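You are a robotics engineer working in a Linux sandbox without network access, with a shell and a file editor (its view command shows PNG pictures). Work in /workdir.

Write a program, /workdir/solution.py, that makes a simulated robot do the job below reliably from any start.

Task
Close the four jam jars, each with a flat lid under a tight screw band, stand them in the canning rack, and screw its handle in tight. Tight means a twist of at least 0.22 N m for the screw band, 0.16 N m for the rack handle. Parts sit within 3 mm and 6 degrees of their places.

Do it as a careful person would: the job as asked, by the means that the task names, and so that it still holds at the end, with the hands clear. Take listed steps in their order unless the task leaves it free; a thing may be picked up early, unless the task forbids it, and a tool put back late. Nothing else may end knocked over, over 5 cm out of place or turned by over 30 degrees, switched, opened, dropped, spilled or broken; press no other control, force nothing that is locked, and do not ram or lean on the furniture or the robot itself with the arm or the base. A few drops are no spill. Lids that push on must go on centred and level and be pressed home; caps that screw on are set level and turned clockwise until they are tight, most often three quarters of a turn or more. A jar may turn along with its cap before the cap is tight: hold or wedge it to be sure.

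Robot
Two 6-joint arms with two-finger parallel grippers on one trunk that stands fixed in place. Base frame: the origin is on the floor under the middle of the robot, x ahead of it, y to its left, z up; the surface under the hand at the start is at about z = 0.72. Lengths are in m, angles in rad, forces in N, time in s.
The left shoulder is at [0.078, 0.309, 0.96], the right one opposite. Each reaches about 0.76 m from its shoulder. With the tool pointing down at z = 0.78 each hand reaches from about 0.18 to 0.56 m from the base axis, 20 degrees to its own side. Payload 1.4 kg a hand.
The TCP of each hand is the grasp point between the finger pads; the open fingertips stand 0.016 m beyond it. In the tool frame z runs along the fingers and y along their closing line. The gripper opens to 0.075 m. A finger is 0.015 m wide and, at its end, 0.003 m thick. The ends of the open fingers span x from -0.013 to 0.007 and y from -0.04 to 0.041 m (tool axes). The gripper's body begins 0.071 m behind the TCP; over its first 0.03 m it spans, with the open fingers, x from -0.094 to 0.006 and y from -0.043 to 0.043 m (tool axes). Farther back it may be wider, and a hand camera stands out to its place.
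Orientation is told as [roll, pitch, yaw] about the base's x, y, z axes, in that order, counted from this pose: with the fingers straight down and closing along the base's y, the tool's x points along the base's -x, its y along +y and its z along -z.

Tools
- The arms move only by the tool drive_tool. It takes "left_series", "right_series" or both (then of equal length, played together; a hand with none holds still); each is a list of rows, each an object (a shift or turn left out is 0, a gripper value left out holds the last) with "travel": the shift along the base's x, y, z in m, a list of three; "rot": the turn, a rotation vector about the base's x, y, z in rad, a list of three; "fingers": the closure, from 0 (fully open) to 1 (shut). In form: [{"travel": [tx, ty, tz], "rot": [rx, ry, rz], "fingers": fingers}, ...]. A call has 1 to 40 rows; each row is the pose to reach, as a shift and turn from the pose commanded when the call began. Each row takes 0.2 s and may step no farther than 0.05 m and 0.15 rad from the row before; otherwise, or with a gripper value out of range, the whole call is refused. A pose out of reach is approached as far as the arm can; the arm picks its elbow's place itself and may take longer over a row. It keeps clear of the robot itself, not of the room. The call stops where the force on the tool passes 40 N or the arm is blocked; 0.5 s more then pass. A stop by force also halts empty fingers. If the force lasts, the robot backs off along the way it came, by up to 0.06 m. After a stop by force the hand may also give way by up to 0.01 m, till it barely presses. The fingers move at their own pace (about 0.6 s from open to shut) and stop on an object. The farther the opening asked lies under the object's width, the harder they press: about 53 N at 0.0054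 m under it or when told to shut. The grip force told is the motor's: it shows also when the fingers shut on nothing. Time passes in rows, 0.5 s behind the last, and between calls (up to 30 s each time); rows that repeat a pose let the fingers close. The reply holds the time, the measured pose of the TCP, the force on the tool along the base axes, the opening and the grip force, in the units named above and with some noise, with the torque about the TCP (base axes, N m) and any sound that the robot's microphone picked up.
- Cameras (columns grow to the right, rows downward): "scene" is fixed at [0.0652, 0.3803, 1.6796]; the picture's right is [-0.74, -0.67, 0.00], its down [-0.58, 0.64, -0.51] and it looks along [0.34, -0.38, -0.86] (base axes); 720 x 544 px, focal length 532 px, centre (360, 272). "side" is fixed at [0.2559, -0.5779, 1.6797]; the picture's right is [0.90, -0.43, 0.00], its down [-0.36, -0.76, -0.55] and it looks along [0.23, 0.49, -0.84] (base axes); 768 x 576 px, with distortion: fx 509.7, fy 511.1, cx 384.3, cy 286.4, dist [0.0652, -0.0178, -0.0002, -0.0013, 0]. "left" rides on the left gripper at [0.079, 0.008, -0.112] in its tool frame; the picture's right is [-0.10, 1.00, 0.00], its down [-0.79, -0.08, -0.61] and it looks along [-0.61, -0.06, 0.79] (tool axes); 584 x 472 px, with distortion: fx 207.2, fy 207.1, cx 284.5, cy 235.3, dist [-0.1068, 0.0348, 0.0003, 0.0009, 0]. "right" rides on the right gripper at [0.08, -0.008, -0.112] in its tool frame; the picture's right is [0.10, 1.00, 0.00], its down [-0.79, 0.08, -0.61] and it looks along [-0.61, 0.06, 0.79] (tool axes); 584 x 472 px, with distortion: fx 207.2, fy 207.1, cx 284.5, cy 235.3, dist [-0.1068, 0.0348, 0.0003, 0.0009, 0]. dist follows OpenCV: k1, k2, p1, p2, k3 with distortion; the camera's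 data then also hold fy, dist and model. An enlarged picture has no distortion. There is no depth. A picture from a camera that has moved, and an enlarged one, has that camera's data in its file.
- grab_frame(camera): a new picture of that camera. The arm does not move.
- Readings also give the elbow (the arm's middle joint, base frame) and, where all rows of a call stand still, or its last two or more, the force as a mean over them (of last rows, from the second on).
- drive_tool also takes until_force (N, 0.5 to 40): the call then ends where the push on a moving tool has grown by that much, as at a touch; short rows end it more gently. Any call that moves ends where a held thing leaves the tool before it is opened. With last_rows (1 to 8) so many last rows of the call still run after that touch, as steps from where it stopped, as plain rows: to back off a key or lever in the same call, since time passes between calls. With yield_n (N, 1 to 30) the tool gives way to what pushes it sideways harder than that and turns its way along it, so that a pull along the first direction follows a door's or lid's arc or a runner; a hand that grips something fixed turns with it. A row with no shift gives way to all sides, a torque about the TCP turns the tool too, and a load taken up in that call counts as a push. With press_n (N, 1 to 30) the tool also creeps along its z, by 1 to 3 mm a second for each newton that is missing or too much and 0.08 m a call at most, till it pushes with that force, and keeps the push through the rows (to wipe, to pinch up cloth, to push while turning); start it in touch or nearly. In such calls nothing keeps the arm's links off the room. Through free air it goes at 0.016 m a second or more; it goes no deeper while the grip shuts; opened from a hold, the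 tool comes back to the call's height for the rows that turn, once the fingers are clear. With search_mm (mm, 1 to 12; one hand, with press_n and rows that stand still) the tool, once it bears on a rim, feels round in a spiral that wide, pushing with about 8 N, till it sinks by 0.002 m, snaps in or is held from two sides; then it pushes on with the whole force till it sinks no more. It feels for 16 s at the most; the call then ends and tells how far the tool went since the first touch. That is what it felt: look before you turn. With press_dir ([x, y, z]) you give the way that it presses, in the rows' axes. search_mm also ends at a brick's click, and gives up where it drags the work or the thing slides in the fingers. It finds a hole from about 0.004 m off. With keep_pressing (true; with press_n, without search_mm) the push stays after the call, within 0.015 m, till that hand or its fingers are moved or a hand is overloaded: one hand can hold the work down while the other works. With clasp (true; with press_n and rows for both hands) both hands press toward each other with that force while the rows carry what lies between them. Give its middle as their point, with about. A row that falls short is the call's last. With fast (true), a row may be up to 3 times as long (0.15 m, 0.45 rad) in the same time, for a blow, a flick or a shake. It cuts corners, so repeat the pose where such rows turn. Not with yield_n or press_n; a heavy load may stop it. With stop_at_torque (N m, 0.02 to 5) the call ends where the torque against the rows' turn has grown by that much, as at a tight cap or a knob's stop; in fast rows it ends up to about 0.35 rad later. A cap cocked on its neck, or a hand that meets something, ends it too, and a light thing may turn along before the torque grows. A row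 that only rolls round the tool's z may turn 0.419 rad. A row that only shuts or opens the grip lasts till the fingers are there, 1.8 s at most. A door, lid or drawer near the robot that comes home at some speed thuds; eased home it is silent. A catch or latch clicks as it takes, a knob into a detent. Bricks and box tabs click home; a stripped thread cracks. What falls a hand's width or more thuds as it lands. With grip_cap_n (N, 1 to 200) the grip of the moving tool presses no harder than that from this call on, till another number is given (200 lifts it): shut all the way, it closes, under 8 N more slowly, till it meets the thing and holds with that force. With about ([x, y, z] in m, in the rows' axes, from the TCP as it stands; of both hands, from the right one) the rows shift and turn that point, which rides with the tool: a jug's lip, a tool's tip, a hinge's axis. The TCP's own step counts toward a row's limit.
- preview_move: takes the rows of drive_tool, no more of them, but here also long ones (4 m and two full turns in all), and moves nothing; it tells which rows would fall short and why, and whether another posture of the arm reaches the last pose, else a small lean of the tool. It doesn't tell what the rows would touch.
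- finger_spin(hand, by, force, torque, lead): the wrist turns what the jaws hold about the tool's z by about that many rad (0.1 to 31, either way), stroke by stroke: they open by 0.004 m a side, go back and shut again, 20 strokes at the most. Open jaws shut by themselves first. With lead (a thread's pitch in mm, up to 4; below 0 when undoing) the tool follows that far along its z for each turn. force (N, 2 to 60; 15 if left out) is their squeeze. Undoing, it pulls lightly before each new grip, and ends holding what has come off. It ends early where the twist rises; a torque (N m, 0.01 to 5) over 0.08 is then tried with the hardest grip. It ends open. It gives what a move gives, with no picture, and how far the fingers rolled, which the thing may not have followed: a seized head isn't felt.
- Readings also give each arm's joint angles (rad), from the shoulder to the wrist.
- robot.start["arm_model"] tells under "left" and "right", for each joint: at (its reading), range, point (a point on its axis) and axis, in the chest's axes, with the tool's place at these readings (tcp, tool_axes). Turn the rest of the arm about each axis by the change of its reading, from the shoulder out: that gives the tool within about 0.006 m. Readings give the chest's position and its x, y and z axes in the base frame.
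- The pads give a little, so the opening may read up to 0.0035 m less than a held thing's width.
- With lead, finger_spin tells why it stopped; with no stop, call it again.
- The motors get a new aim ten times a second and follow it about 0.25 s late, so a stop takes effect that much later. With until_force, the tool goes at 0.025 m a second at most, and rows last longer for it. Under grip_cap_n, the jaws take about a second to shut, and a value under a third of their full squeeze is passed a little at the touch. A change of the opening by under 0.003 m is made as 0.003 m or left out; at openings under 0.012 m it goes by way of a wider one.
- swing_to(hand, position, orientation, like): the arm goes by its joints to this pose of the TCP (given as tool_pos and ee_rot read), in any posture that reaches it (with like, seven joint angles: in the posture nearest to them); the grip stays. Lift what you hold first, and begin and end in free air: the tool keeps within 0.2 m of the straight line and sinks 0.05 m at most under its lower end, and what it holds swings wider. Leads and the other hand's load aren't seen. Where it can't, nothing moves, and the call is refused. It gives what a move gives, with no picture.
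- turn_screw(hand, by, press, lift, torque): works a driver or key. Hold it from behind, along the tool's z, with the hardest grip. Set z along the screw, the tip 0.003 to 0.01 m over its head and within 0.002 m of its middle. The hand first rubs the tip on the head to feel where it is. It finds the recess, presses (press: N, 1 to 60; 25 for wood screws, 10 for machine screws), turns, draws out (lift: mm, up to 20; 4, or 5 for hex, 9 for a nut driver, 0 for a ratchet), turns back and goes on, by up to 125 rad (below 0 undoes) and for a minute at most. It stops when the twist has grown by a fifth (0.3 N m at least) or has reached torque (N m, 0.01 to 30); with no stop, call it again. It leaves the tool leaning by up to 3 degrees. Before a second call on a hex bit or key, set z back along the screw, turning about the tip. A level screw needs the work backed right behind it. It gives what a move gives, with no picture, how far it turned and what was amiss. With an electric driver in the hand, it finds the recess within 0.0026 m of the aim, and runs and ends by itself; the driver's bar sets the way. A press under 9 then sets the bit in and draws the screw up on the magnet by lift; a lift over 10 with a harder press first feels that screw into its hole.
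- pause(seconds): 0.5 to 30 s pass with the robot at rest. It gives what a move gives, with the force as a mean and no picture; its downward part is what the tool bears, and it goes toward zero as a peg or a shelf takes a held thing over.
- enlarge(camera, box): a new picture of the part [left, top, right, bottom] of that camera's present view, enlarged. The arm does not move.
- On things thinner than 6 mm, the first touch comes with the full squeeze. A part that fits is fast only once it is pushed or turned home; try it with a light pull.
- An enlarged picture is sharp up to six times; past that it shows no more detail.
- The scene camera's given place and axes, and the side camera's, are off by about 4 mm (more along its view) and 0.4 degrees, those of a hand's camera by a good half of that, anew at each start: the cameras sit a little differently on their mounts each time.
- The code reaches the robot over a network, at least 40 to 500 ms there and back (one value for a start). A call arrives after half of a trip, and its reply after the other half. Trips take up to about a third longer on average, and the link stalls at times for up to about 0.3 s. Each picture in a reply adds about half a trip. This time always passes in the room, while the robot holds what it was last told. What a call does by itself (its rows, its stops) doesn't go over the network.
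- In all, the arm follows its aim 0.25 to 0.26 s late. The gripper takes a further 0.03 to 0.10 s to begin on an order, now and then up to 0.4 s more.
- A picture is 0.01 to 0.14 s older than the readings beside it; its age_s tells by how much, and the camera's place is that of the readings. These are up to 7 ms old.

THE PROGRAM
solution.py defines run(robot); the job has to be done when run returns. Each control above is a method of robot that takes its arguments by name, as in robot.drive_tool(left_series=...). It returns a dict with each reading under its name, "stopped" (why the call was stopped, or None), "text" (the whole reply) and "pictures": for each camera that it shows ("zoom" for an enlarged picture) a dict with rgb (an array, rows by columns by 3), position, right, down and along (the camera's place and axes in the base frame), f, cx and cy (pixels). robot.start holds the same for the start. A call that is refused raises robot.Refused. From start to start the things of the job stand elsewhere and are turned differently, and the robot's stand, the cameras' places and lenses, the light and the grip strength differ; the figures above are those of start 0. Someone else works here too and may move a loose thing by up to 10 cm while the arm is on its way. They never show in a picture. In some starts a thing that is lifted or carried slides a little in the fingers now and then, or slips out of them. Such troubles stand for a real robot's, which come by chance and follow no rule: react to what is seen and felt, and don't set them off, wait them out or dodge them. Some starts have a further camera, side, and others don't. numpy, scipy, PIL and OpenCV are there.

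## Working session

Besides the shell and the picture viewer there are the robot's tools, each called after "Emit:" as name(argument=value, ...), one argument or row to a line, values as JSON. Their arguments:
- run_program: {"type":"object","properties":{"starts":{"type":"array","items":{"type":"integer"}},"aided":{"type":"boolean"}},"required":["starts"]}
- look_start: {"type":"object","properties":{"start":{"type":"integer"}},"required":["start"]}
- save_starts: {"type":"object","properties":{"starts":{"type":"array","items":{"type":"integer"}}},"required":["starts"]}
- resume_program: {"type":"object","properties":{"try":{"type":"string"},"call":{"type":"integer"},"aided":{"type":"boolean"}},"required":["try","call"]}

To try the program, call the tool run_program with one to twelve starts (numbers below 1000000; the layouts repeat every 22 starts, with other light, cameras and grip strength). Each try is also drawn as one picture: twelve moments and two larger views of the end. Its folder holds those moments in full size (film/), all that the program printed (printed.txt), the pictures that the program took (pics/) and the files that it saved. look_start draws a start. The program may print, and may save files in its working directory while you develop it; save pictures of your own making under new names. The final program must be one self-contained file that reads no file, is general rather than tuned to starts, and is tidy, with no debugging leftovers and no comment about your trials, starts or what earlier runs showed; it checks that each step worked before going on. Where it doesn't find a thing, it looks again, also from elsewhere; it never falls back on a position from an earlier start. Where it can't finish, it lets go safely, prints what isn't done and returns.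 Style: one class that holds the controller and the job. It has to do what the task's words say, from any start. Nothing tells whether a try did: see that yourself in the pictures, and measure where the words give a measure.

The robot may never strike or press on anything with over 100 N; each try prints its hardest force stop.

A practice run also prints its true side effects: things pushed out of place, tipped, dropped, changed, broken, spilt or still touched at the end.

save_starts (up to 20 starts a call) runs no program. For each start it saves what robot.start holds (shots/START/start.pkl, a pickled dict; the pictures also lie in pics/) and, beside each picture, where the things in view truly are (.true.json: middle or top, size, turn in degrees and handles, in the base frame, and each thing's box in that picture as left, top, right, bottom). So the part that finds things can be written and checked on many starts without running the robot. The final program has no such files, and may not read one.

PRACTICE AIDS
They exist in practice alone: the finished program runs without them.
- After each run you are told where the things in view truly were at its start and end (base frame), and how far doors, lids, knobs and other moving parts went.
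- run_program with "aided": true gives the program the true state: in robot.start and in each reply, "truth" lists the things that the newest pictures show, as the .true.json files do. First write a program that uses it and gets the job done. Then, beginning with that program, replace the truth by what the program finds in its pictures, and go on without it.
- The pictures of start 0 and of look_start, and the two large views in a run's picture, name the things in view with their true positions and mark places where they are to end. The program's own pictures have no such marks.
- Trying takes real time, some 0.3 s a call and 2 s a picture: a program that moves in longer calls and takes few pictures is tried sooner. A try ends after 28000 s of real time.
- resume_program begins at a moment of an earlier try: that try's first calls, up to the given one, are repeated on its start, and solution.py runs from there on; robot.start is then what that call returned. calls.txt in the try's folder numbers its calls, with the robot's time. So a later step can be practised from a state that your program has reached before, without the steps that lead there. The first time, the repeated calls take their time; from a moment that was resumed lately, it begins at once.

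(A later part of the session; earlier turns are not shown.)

```bash
cd /workdir; cat ex/base.py ex/e12.py mock.py b.sh lg.py
```

```text
import pickle, time
class Ex(Canner):
    """Experiment harness with truth."""
    def call(self, control, **a):
        r = super().call(control, **a); self.last = r
        self.log.append((control, {k: v for k, v in a.items() if 'series' not in k}, r['stopped'], r['text'], [(x.joints.copy(), x.pose, x.force, x.torque, x.gap, x.command) for x in self.arms]))
        return r
    E = []
    def settle(self, a, pose, point, within):
        n = len(self.log); f = lambda: (carry(a.pose, point)-carry(pose, point)); e0 = f(); super().settle(a, pose, point, within)
        self.E.append((within[0], len(self.log)-n, dist(e0[:2]), abs(e0[2]), dist(f()[:2]), abs(f()[2]), dist(f()/within)))
    def settled(self):
        E = np.array(self.E)
        for w in np.unique(E[:, 0]): e = E[E[:, 0] == w]; print('settle', w, len(e), 'n%.1f' % e[:, 1].mean(), (e[:, 2:6].mean(0)*1e3).round(1), 'max', (e[:, 4:6].max(0)*1e3).round(1), 'fail', (e[:, 6] > 1).sum())
    def truth(self):
        T = {}
        for c in self.fixed:
            for t in self.robot.grab_frame(camera=c)['truth']:
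                if 'size' in t: T[t['name'], tuple(t['centre'])] = t
            if len(T) >= 16: break
        return list(T.values())
    def things_true(self):
        out = []
        for t in self.truth():
            k = 'board' if 'board' in t['name'] else 'rack' if 'canning' in t['name'] else [k for k in SHAPES if k in t['name']][0]
            p = np.array(t['centre']); y = np.radians(t['yaw'])
            if k == 'board': p[2] = .728; y += np.pi/2
            if k == 'rack': p[2] = RACK_Z
            th = Thing(k, frame(p, rot(y*UP) @ rot([np.radians(t['tilt']), 0, 0]))); th.t = t; out.append(th)
        return out
    def begin(self, arms=(0, 1), true=True):
        self.log = []
        for a in self.arms: self.park(a)
        if type(self.robot).__name__ == 'Mock':
            self.things = self.things_true(); self.rack = [t for t in self.things if t.kind == 'rack'][0]; return
        self.find_rack()
        self.things = self.things_true(); rk = [t for t in self.things if t.kind == 'rack'][0]
        print('rack err', ((self.rack.place-rk.place)*1e3).round(1), round((np.degrees(rotvec(self.rack.pose[:3, :3] @ rk.pose[:3, :3].T)[2])+45) % 90-45, 1), end=' ')
        if true:
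            d = (rotvec(self.rack.pose[:3, :3] @ rk.pose[:3, :3].T)[2]+np.pi/4) % (np.pi/2)-np.pi/4
            new = frame(rk.place, rot(-d*UP) @ self.rack.pose[:3, :3])
            for n in self.fixed: self.fixed[n] = new @ inverse(self.rack.pose) @ self.fixed[n]
            rk.pose = new; self.rack = rk
        for i in arms:
            a = self.arms[i]; ok = self.calibrate(a); print(a.name, ok, len(a.sightings), a.calibrate().max().round(1), end=' ')
        print()
    def save(self):
        pickle.dump(dict(log=self.log, arms=[{k: v for k, v in a.__dict__.items() if k != 'held'} for a in self.arms], fixed=self.fixed, rack=self.rack.pose), open('state.pkl', 'wb'))

class X(Ex):
    """Hooks by truth; the pictures that vision would use are recorded."""
    data = []; zooms = 0; T = None
    def look(self, source, place, size, bare=False):
        v = super().look(source, place, size, bare)
        if v is not None: v.index = self.zooms; self.zooms += 1
        return v
    def tr(self, th, kind=None, place=None):
        k = kind or th.kind; k = 'canning' if k == 'rack' else k
        return min([t for t in self.T if k in t['name'] and 'board' not in t['name']], key=lambda t: dist(t['centre'], th.place if place is None else place))
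    def record(self, tag, th, arm, size=.12):
        self.T = self.truth(); t = self.tr(th); v = self.look(arm, th.place, size)
        if v: self.data.append(dict(tag=tag, kind=th.kind, stage=th.stage, index=v.index, pose=v.pose, tool=arm.pose, gap=arm.gap, held=arm.held and (arm.held.kind, arm.grip), guess=th.pose, t=t, T=self.T))
        return t
    def sight(self, th, arm):
        t = self.record('sight', th, arm, .25 if th.kind == 'rack' else .12); p = np.array(t['centre'])
        if th.kind == 'rack':
            d = (np.radians(t['yaw'])-np.arctan2(th.pose[1, 0], th.pose[0, 0])+np.pi/4) % (np.pi/2)-np.pi/4
            th.pose = frame(np.r_[p[:2], RACK_Z], rot(d*UP) @ th.pose[:3, :3]); return
        R = th.pose[:3, :3]
        if t['tilt'] < 2: R = align(th.axis, UP) @ R
        elif th.kind == 'jar' and t['tilt'] > 80 and abs(th.axis[2]) > .3: raise Trouble('jar fell')
        th.pose = frame(p, R)
    def check_grip(self, arm):
        th = arm.held; th.pose = arm.pose @ arm.grip; t = self.record('held', th, arm); d = t['centre']-th.place
        if dist(d) > .003 or abs(np.degrees(between(th.axis, UP))-t['tilt']) > 3: print('(grip', th.kind, (d*1e3).round(), t['tilt'], ')', end=' ')
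        if dist(d) > .02: raise Trouble('lost')
        arm.grip = centred(inverse(arm.pose) @ frame(t['centre'], th.pose[:3, :3]))
    def save(self):
        super().save(); pickle.dump(self.data, open('data.pkl', 'wb'))
    def state(self, a, jar):
        self.T = self.truth(); tj = self.tr(jar); t = self.tr(jar, 'band', np.array(tj['centre'])+.03*UP); jar.pose[:3, 3] = tj['centre']
        return '[z%d r%d j%d F%d T%.2f d%.1f]' % (round((t['centre'][2]-tj['centre'][2])*1e3), (t['yaw']-tj['yaw']) % 360, tj['yaw'], a.force[2], a.torque[2], np.degrees(a.command-a.joints)[5])
    def close_one(self, a, spot):
        near = lambda k: sorted([t for t in self.things if t.kind == k and t.stage == 0 and a.side*t.place[1] > -.05 and t.t['tilt'] < 3], key=lambda t: t.place[0])
        jar, lid, band = near('jar')[0], near('lid')[0], near('band')[0]; small = np.radians(np.arange(-20, 31, 5))
        self.take(a, jar, spot, np.radians(np.arange(-30, 56, 5))); g = self.bring(a, spot, .005); self.lower(a, g, 2); self.release(a); self.sight(jar, a)
        goal = shifted(jar.pose, .034*UP); self.take(a, lid, goal, small); g = self.bring(a, goal, .006, jar); h = self.lower(a, g, 1); self.release(a, .062)
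        t = self.record('lidded', lid, a); print('lid %.1f' % (h*1e3), ((t['centre']-jar.place)*1e3).round(), end=' '); self.things.remove(lid); jar.stage = LIDDED
        goal = shifted(jar.pose, .036*UP); self.take(a, band, goal, small); g = self.bring(a, goal, .009, jar, 24); h = self.lower(a, g, 8); print('band %.1f' % (h*1e3), end=' ')
        self.twist(a, jar.place, 3.0, 10); self.things.remove(band); jar.stage = BANDED; print(self.state(a, jar), end=' ')
        for k in range(2): by = self.regrip(a, jar, small); self.twist(a, jar.place, by, 12); print(self.state(a, jar), end=' ')
        print(); return jar

def run(robot):
    c = X(robot); c.begin(arms=(1,)); a = c.arms[1]
    try:
        h = [t for t in c.things if t.kind == 'handle'][0]; c.park(a)
        c.travel(a, frame(h.place+[-.04, .02, .1], hand_turn(a.bearing(h.place), .35)))
        V = [c.look(a, h.place, .16), c.look('scene', h.place, .2)]; t = h.t
        ang = np.arange(72)*np.pi/36; R = rot(np.radians(t['tilt'])*heading(ang)); sl = [.002]*3+[.03, .03, .1]
        h.pose, sc = search(SHAPES['handle'], np.tile(h.place, (72, 1)), R, V, sl); h.pose[:3, 3] = t['centre']; print('handle', t['tilt'], t['yaw'], h.axis.round(2), round(sc, 2))
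        goal = shifted(c.rack.pose, .062*UP); tl = np.radians(np.arange(-55, 56, 5))
        g, e = c.best_grip(a, h, goal, tl); print('direct', round(e, 2))
        if e <= 0:
            best = None
            for y in (-.2, -.26, -.32):
                for az in np.arange(8)*np.pi/4:
                    spot = frame([.29, y, .7335], rot(1.47*heading(az))); g, e = c.best_grip(a, h, spot, np.radians([-110, -90, -70, 70, 90, 110])); h2 = Thing('handle', spot); c.things.remove(h)
                    e2 = c.best_grip(a, h2, goal, tl)[1]; c.things.append(h); m = min(e, e2, clearance(spot[None], np.c_[h.corners(), np.zeros(72)], [x for x in c.obstacles(h)])[0]/.01+5)
                    if best is None or m > best[0]: best = m, spot
            print('via', round(best[0], 2), best[1][:3, 2:].round(2).T.tolist()); spot = best[1]
            c.take(a, h, spot, np.radians([-110, -90, -70, 70, 90, 110])); g = c.bring(a, spot, .005); c.lower(a, g, 1); c.release(a); t = c.record('laid', h, a); print('laid', ((t['centre']-h.place)*1e3).round(), t['tilt'], t['yaw'])
            V = [c.look(a, h.place, .16)]; h.pose, sc = search(SHAPES['handle'], *scatter(h.pose, [.01, .01, .003, .05, .05, .3], 400), V, [.01, .01, .003, .05, .05, .3]); print(round(sc, 2), ((t['centre']-h.place)*1e3).round())
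        c.take(a, h, goal, tl); print('tilt', round(np.degrees(between(a.grip[:3, 2], -UP))), 'gap', a.gap)
        g = c.bring(a, goal, .016, c.rack, 12)
        def st(tag):
            c.T = c.truth(); t = c.tr(h, place=c.rack.place+.06*UP); r = c.tr(c.rack)
            print(tag, ((t['centre']-np.r_[r['centre'][:2], RACK_Z])*1e3).round(), 't', t['tilt'], 'y', t['yaw'], 'r', r['yaw'], 'F%d T%.2f' % (a.force[2], a.torque[2]), 'k%.1f' % (((a.pose @ a.grip)[2, 3]-RACK_Z)*1e3))
            h.pose = frame(t['centre'], align((a.pose @ a.grip)[:3, 2], UP) @ (a.pose @ a.grip)[:3, :3]); return t
        st('over'); c.record('over', h, a); c.lower(a, g, 3); st('down'); c.record('down', h, a)
        r = c.twist(a, c.rack.place, 1.5, 4, stop_at_torque=.25); t = st('tw %.1f %s' % r)
        for k in range(8):
            if t['tilt'] > 8: break
            by = c.regrip(a, h, np.radians(np.arange(-20, 41, 5))); r = c.twist(a, c.rack.place, by, 6, stop_at_torque=.25); t = st('tw %.1f %s' % r)
            if r[1]: break
        c.release(a); st('end'); c.settled()
        print([l for e in c.log for l in e[3].split('\n') if 'sound' in l or 'heard' in l])
    except Trouble as e: print('TROUBLE', e)
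    finally: c.save()
# kinematic stand-in for the robot: catches crashes and refused calls; no pictures
import sys,numpy as np,importlib,dev
import solution as S
class Refused(Exception): pass
class Mock:
    Refused=Refused; mock=True
    def __init__(s,n):
        s.start=dev.start(n); s.T={}
        for k in (n,n%22,n%22+22):
            if k<40:
                for t in dev.truth(k):
                    if not any(o['name']==t['name'] and S.dist(o['centre'],t['centre'])<.02 for o in s.T.values()): s.T[len(s.T)]=t
        s.arm={h:S.Arm(h,d) for h,d in(('left',1),('right',-1))}; s.P={}; s.gap={}; s.held={}; s.clock=0; s.n=0
        for h,a in s.arm.items(): a.read(s.start); s.P[h]=a.forward(a.joints); s.gap[h]=.075
    def bend(s,h):
        f=sys._getframe(2)
        while f and 'bends' not in f.f_locals: f=f.f_back
        return f.f_locals['bends'][-1] if f else s.b.get(h,0)
    b={}
    def true(s,h): a=s.arm[h]; return a.pose_at(a.backward(s.P[h]))
    def reply(s,stopped=None):
        r=dict(stopped=stopped,text='',clock=s.clock,pictures={}); s.n+=1
        for h,P in s.P.items():
            r.update({h+'_tool_pos':P[:3,3],h+'_ee_rot':S.Rotation.from_matrix(P[:3,:3]@S.DOWN).as_euler('xyz'),h+'_finger_gap':s.gap[h],h+'_ft_force':[0.,0,0],h+'_ft_torque':[0.,0,0],h+'_gripper_force':0})
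        return r
    def drive_tool(s,left_series=None,right_series=None,**o):
        for h,rows in(('left',left_series),('right',right_series)):
            if not rows: continue
            assert 1<=len(rows)<=40; P0=s.P[h]; prev=P0; a=s.arm[h]; q=a.backward(P0); s.cmd=getattr(s,'cmd',{}); C0=s.cmd.get(h,P0); prev=C0
            for r in rows:
                C=S.frame(C0[:3,3]+r.get('travel',0),S.rot(r.get('rot',[0.,0,0]))@C0[:3,:3])
                if S.dist(C[:3,3],prev[:3,3])>.05 or S.dist(S.rotvec(C[:3,:3]@prev[:3,:3].T))>.15: raise Refused('step')
                prev=C; c=a.backward(C)
                if a.room(c)<0: print('OUT OF REACH',c.round(2))
                c=c-s.bend(h); q=np.clip(q,c-S.JOINT_DRAG,c+S.JOINT_DRAG); s.P[h]=a.forward(q); s.clock+=.2
                for t,g in s.held.get(h,[]): t['centre']=S.carry(s.true(h),g).round(3)
                if 'fingers' in r:
                    g=.075*(1-r['fingers']); p=s.true(h); ts=[t for t in s.T.values() if t['size'][0]<.07 and S.dist(t['centre'],S.carry(p,[0,0,.008]))<.045]; w=max([t['size'][0] for t in ts]+[0])-.001
                    if g<w and s.gap[h]>=w: s.gap[h]=w; s.held[h]=[(t,S.carry(S.inverse(p),t['centre'])) for t in ts]
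                    else: s.gap[h]=g; s.held.pop(h,0)
            s.b={**s.b,h:(lambda: s.bend(h))()}; s.cmd[h]=C; s.clock+=.5
        return s.reply()
    def pause(s,seconds): return s.reply()
    def grab_frame(s,camera): return dict(s.reply(),truth=[dict(t,centre=list(t['centre'])) for t in s.T.values()])
    def enlarge(s,camera,box):
        p=dict(s.start['pictures'][camera]); return dict(pictures={'zoom':p})
if __name__=='__main__':
    import os; os.chdir('/workdir')
    for n in sys.argv[1:]: print('== mock',n); m=Mock(int(n)); S.run(m); print('calls',m.n,'clock',round(m.clock))
#!/bin/bash
cd /workdir; cat src/*.py ex/base.py ex/$1.py > solution.py; python3 -c "import solution"
import pickle,sys,glob,numpy as np
np.set_printoptions(precision=1,suppress=True,linewidth=190)
r=glob.glob('runs/*'+sys.argv[1])[-1]; L=pickle.load(open(f'{r}/state.pkl','rb'))['log']; i=int(sys.argv[2])
for k in range(len(L))[int(sys.argv[3]):int(sys.argv[4]) if len(sys.argv)>4 else None]:
    q,P,F,T,g,C=L[k][4][i]
    extra=[l for l in L[k][3].split('\n') if not l.startswith(('left_','right','chest','clock','left joints'))]
    print(k,L[k][3].split('\n')[0][7:],P[:3,3]*1e3,'g%.1f'%(g*1e3),F,' '.join(extra)[:100])
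```

Emit:
run_program(
  starts=[0,7,12],
  aided=true,
)

```text
start 0: the program ran to its end; ended at 144 s after 82 calls; force stops 0; side effects: none; picture: runs/016_start0/film.png
truly, at the start (base frame, m): canning rack middle [0.492, -0.06, 0.737], turned -177.0 degrees; strawberry jam jar middle [0.679, 0.146, 0.769], turned -15.0 degrees; flat lid middle [0.555, 0.155, 0.747], turned -89.0 degrees; strawberry jam jar middle [0.576, 0.321, 0.769], turned -4.0 degrees; flat lid middle [0.554, 0.235, 0.747], turned -89.0 degrees; strawberry jam jar middle [0.634, -0.426, 0.769], turned -111.0 degrees; flat lid middle [0.577, -0.314, 0.747], turned -106.0 degrees; strawberry jam jar middle [0.475, -0.223, 0.769], turned -42.0 degrees; flat lid middle [0.554, -0.391, 0.747], turned -106.0 degrees; screw band middle [0.459, 0.136, 0.743], turned -18.0 degrees; screw band middle [0.432, 0.314, 0.743], turned 22.0 degrees; screw band middle [0.442, -0.467, 0.743], turned -46.0 degrees; screw band middle [0.432, -0.308, 0.741], turned -45.0 degrees; rack handle middle [0.602, -0.472, 0.749], turned 75.0 degrees; jam jar board middle [0.56, -0.388, 0.733], turned -106.0 degrees; jam jar board middle [0.559, 0.23, 0.732], turned -89.0 degrees
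truly, at the end (base frame, m): canning rack middle [0.492, -0.06, 0.737], turned -177.0 degrees; strawberry jam jar middle [0.679, 0.146, 0.769], turned -15.0 degrees; flat lid middle [0.555, 0.155, 0.747], turned -89.0 degrees; strawberry jam jar middle [0.576, 0.321, 0.769], turned -4.0 degrees; flat lid middle [0.554, 0.235, 0.747], turned -89.0 degrees; strawberry jam jar middle [0.634, -0.426, 0.769], turned -111.0 degrees; flat lid middle [0.577, -0.314, 0.747], turned -106.0 degrees; strawberry jam jar middle [0.475, -0.223, 0.769], turned -42.0 degrees; flat lid middle [0.554, -0.391, 0.747], turned -106.0 degrees; screw band middle [0.459, 0.136, 0.743], turned -18.0 degrees; screw band middle [0.432, 0.314, 0.743], turned 22.0 degrees; screw band middle [0.442, -0.467, 0.743], turned -46.0 degrees; screw band middle [0.432, -0.308, 0.741], turned -45.0 degrees; rack handle middle [0.486, -0.151, 0.749], turned -148.0 degrees; jam jar board middle [0.56, -0.388, 0.733], turned -106.0 degrees; leaflet middle [0.853, -0.06, 0.853], turned -90.0 degrees
rack err [ 1.8 -3.   0. ] 0.4 right True 8 1.9 
handle 84 75.0 [-0.97  0.22  0.03] 0.32
direct 1.05
tilt 45 gap 0.031
(grip handle [-0.  3.  4.] 3 ) over [12.  2. 77.] t 4 y -19.0 r -177.0 F0 T-0.02 k76.8
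down [ 9. -5. 59.] t 4 y -19.0 r -177.0 F1 T-0.01 k59.0
tw 0.4 False [ 9. -6. 59.] t 4 y -41.0 r -177.0 F2 T0.00 k56.8
TROUBLE the fingers missed the handle

start 7: the program ran to its end; ended at 154 s after 84 calls; force stops 0; side effects: none; picture: runs/016_start7/film.png
truly, at the start (base frame, m): canning rack middle [0.453, -0.067, 0.737], turned -154.0 degrees; strawberry jam jar middle [0.631, 0.117, 0.769], turned 19.0 degrees; flat lid middle [0.558, 0.155, 0.747], turned -90.0 degrees; strawberry jam jar middle [0.652, 0.295, 0.769], turned 98.0 degrees; flat lid middle [0.558, 0.235, 0.747], turned -90.0 degrees; strawberry jam jar middle [0.659, -0.457, 0.769], turned -21.0 degrees; flat lid middle [0.558, -0.275, 0.747], turned -90.0 degrees; strawberry jam jar middle [0.671, -0.36, 0.769], turned 11.0 degrees; flat lid middle [0.558, -0.355, 0.747], turned -90.0 degrees; screw band middle [0.42, 0.113, 0.738], turned -8.0 degrees; screw band middle [0.572, 0.321, 0.743], turned -82.0 degrees; screw band middle [0.475, -0.275, 0.743], turned -90.0 degrees; screw band middle [0.452, -0.455, 0.743], turned 151.0 degrees; rack handle middle [0.589, -0.494, 0.74], turned -48.0 degrees; jam jar board middle [0.563, 0.23, 0.732], turned -90.0 degrees; jam jar board middle [0.563, -0.35, 0.733], turned -90.0 degrees
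truly, at the end (base frame, m): canning rack middle [0.453, -0.067, 0.737], turned -154.0 degrees; strawberry jam jar middle [0.631, 0.117, 0.769], turned 19.0 degrees; flat lid middle [0.558, 0.155, 0.747], turned -90.0 degrees; strawberry jam jar middle [0.652, 0.295, 0.769], turned 98.0 degrees; flat lid middle [0.558, 0.235, 0.747], turned -90.0 degrees; strawberry jam jar middle [0.659, -0.457, 0.769], turned -21.0 degrees; flat lid middle [0.558, -0.275, 0.747], turned -90.0 degrees; strawberry jam jar middle [0.671, -0.36, 0.769], turned 11.0 degrees; flat lid middle [0.558, -0.355, 0.747], turned -90.0 degrees; screw band middle [0.42, 0.113, 0.738], turned -8.0 degrees; screw band middle [0.572, 0.321, 0.743], turned -82.0 degrees; screw band middle [0.475, -0.275, 0.743], turned -90.0 degrees; screw band middle [0.452, -0.455, 0.743], turned 151.0 degrees; rack handle middle [0.538, -0.204, 0.741], turned 77.0 degrees; jam jar board middle [0.563, -0.35, 0.733], turned -90.0 degrees; leaflet middle [0.829, -0.017, 0.853], turned -88.0 degrees
rack err [ 1.3 -1.5  0. ] -0.0 right True 8 1.7 
handle 96 -48.0 [-0.77 -0.63 -0.1 ] 0.62
direct 0.56
tilt 45 gap 0.031
over [ 9.  3. 74.] t 3 y 179.0 r -154.0 F0 T0.01 k74.9
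down [ 8. -2. 59.] t 3 y 180.0 r -154.0 F1 T0.00 k59.6
tw 0.6 False [ 8. -6. 59.] t 2 y 147.0 r -154.0 F4 T0.07 k57.9
TROUBLE the fingers missed the handle

start 12: the program ran to its end; ended at 181 s after 96 calls; force stops 0; side effects: none; picture: runs/016_start12/film.png
truly, at the start (base frame, m): canning rack middle [0.595, -0.113, 0.737], turned -17.0 degrees; strawberry jam jar middle [0.659, 0.081, 0.769], turned 159.0 degrees; flat lid middle [0.558, 0.105, 0.747], turned -90.0 degrees; strawberry jam jar middle [0.699, 0.197, 0.769], turned 10.0 degrees; flat lid middle [0.558, 0.185, 0.747], turned -90.0 degrees; strawberry jam jar middle [0.72, -0.319, 0.759], turned -19.0 degrees; flat lid middle [0.531, -0.346, 0.747], turned -87.0 degrees; strawberry jam jar middle [0.67, -0.459, 0.769], turned -177.0 degrees; flat lid middle [0.535, -0.426, 0.747], turned -87.0 degrees; screw band middle [0.416, 0.065, 0.738], turned -110.0 degrees; screw band middle [0.58, 0.264, 0.743], turned 6.0 degrees; screw band middle [0.355, -0.367, 0.727], turned -132.0 degrees; screw band middle [0.361, -0.465, 0.727], turned -134.0 degrees; rack handle middle [0.472, -0.529, 0.749], turned 111.0 degrees; jam jar board middle [0.54, -0.42, 0.733], turned -87.0 degrees; yellow t-shirt middle [0.571, -0.751, 0.752], its own corners (two of the hem, then the upper outer ends) [[0.484, -0.759, 0.722], [0.557, -0.746, 0.721], [0.617, -0.85, 0.721], [0.513, -0.675, 0.721]], the middle of its top edge [0.659, -0.774, 0.722], 21% lying open
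truly, at the end (base frame, m): canning rack middle [0.595, -0.114, 0.737], turned -18.0 degrees; strawberry jam jar middle [0.659, 0.081, 0.769], turned 159.0 degrees; flat lid middle [0.558, 0.105, 0.747], turned -90.0 degrees; strawberry jam jar middle [0.699, 0.197, 0.769], turned 10.0 degrees; flat lid middle [0.558, 0.185, 0.747], turned -90.0 degrees; strawberry jam jar middle [0.72, -0.319, 0.759], turned -19.0 degrees; flat lid middle [0.531, -0.346, 0.747], turned -87.0 degrees; strawberry jam jar middle [0.67, -0.459, 0.769], turned -177.0 degrees; flat lid middle [0.535, -0.426, 0.747], turned -87.0 degrees; screw band middle [0.416, 0.065, 0.738], turned -110.0 degrees; screw band middle [0.58, 0.264, 0.743], turned 6.0 degrees; screw band middle [0.361, -0.465, 0.727], turned -134.0 degrees; rack handle middle [0.607, -0.141, 0.759], turned 129.0 degrees; leaflet middle [0.842, -0.141, 0.853], turned -91.0 degrees; jam jar board middle [0.563, 0.18, 0.732], turned -90.0 degrees; jam jar board middle [0.54, -0.42, 0.733], turned -87.0 degrees
rack err [ 3.8 -2.2  0. ] -0.1 right True 8 1.7 
handle 84 111.0 [ 0.99 -0.07  0.09] 0.5
direct -4.5
via 0.67 [[0.7, -0.7, 0.1], [0.29, -0.2, 0.73]]
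laid [-0. -1. -1.] 84 -159.0
0.83 [-1.  2.  3.]
tilt 55 gap 0.0308
(grip handle [ 2. -1.  1.] 5 ) over [ 2. -1. 75.] t 6 y -118.0 r -17.0 F0 T-0.05 k75.1
down [ 1.  0. 74.] t 9 y -118.0 r -17.0 F6 T-0.04 k71.7
tw 1.5 False [-1.  0. 74.] t 10 y 156.0 r -17.0 F2 T0.03 k71.7
end [ 12. -27.  35.] t 116 y 129.0 r -18.0 F0 T0.01 k104.9
settle 0.0007 2 n3.5 [1.6 1.  0.9 1.4] max [1.2 2.9] fail 1
settle 0.002 2 n4.0 [2.5 2.6 0.9 1.7] max [1.4 2.5] fail 1
[]
```

```bash
cd /workdir; ls runs/016_start0/pics | tail -12; ls runs/016_start12/pics | tail -12; cat mont.py; python3 lg.py 016_start0 1 40
```

```text
076_scene.json
076_scene.png
077_scene.json
077_scene.png
078_zoom.json
078_zoom.png
081_scene.json
081_scene.png
088_scene.json
088_scene.png
089_zoom.json
089_zoom.png
104_zoom.json
104_zoom.png
106_scene.json
106_scene.png
107_scene.json
107_scene.png
108_zoom.json
108_zoom.png
111_scene.json
111_scene.png
115_scene.json
115_scene.png
import sys,cv2,numpy as np
def mont(files,out,cols=3,w=720,h=544):
    ims=[]
    for f in files:
        i=cv2.imread(f) if isinstance(f,str) else f
        s=min(w/i.shape[1],h/i.shape[0])
        i=cv2.resize(i,None,fx=s,fy=s,interpolation=cv2.INTER_AREA if s<1 else cv2.INTER_CUBIC)
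        c=np.zeros((h,w,3),np.uint8); c[:i.shape[0],:i.shape[1]]=i[:h,:w]
        if isinstance(f,str): cv2.putText(c,f.split('/')[-1][:-4],(3,14),0,0.5,(0,255,0),1)
        ims.append(c)
    while len(ims)%cols: ims.append(np.zeros((h,w,3),np.uint8))
    cv2.imwrite(out,np.vstack([np.hstack(ims[i:i+cols]) for i in range(0,len(ims),cols)]))
if __name__=='__main__':
    a=sys.argv[1:]
    mont(a[3:],a[0],int(a[1]),int(a[2]),int(int(a[2])*0.78))
40 134.5 [ 486.8 -150.2  793.1] g56.1 [ 0.4  0.5 -0.8] 
41 135.8 [ 485.4 -151.4  792.8] g56.1 [-1.3 -0.5 -0.6] 
42 137.2 [ 485.6 -151.4  793.1] g56.1 [ 0.1 -0.5  0.6] 
43 138.6 [ 486.1 -151.3  793.5] g56.1 [1.9 0.2 0.1] 
44 140.0 [ 484.8 -152.4  792.8] g56.1 [-1.   0.4 -0.4] 
45 141.2 [ 486.1 -151.9  793.4] g56.1 [-0.1 -0.1 -0.4] 
46 143.8 [ 485.4 -152.2  792.8] g0.0 [0.1 0.1 0.1] 
```

```bash
cd /workdir; ls runs/016_start0/pics/*zoom.png | tail -7 | xargs echo; python3 mont.py v/m.png 3 520 $(ls runs/016_start0/pics/*zoom.png | tail -6 | head -5) runs/016_start0/pics/088_scene.png $(ls runs/016_start12/pics/*zoom.png | tail -3); python3 lg.py 016_start0 1 14 40
```

```text
runs/016_start0/pics/045_zoom.png runs/016_start0/pics/050_zoom.png runs/016_start0/pics/060_zoom.png runs/016_start0/pics/062_zoom.png runs/016_start0/pics/074_zoom.png runs/016_start0/pics/078_zoom.png runs/016_start0/pics/089_zoom.png
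14 62.9 [ 552.2 -175.2  962.1] g75.0 [-0.7 -0.2  0.6] 
15 68.1 [ 161.2 -552.1  950. ] g75.0 [-0.6  0.6  0.2] 
16 72.2 [ 561.2 -453.9  851.5] g75.0 [-3.   0.2 -0.2] 
17 75.8 [ 561.5 -465.3  789.8] g56.1 [ 0.2  0.4 -0.2] 
18 78.7 [ 560.9 -464.2  755.4] g56.1 [-2.   1.8  0.7] 
19 80.1 [ 561.8 -464.2  755.4] g56.1 [ 0.4 -0.6 -0.5] 
20 81.5 [ 559.3 -463.1  752.9] g56.1 [-0.7 -0.3  0. ] 
21 82.8 [ 560.6 -463.6  753.6] g56.1 [-0.6 -0.8 -0.1] 
22 84.8 [ 560.6 -463.6  753.4] g31.0 [-0.8  0.5  1.2] 
23 93.1 [493.2 -67.1 862. ] g31.0 [-2.   0.5 -0.3] 
24 96.2 [493.4 -66.2 840.6] g31.0 [ 0.1 -0.1 -0.6] 
25 97.3 [492.  -65.3 839.2] g31.0 [-1.5 -0.5 -0.6] 
26 98.7 [494.2 -64.8 838.9] g31.0 [-0.8  0.2  0.1] 
27 100.1 [489.9 -65.8 835.2] g31.0 [ 0.8 -0.2  0.1] 
28 101.7 [499.4 -64.1 839.2] g31.0 [-2.1 -0.2 -1.3] 
29 103.3 [485.2 -67.  835.7] g31.0 [-1.9 -0.5 -0.6] 
30 104.8 [502.6 -63.2 838.9] g31.0 [-4.5 -0.5 -0.2] 
31 109.0 [499.4 -66.7 821. ] g31.0 [3.2 0.3 1.8] 
32 110.7 [498.8 -67.5 819.4] g31.0 [-3.7  0.7  3.2] 
33 114.1 [497.4 -70.4 818.8] g31.0 [1.2 0.1 2.7] 
34 116.3 [498.3 -70.3 820.5] g31.0 [ 1.6 -1.3  0.9] 
35 117.6 [497.6 -70.2 820.6] g56.1 [ 0.   0.  -0.6] 
36 119.7 [497.  -70.3 836.6] g56.1 [-0.9 -0.6 -0.5] 
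37 125.5 [487.6 -71.8 886.9] g56.1 [1.2 1.4 0.7] 
38 128.3 [498.5 -70.2 837.8] g56.1 [-0.3  0.4  0.1] 
39 133.1 [ 484.6 -150.7  791.4] g56.1 [-1.5  0.1  0.2] 
```

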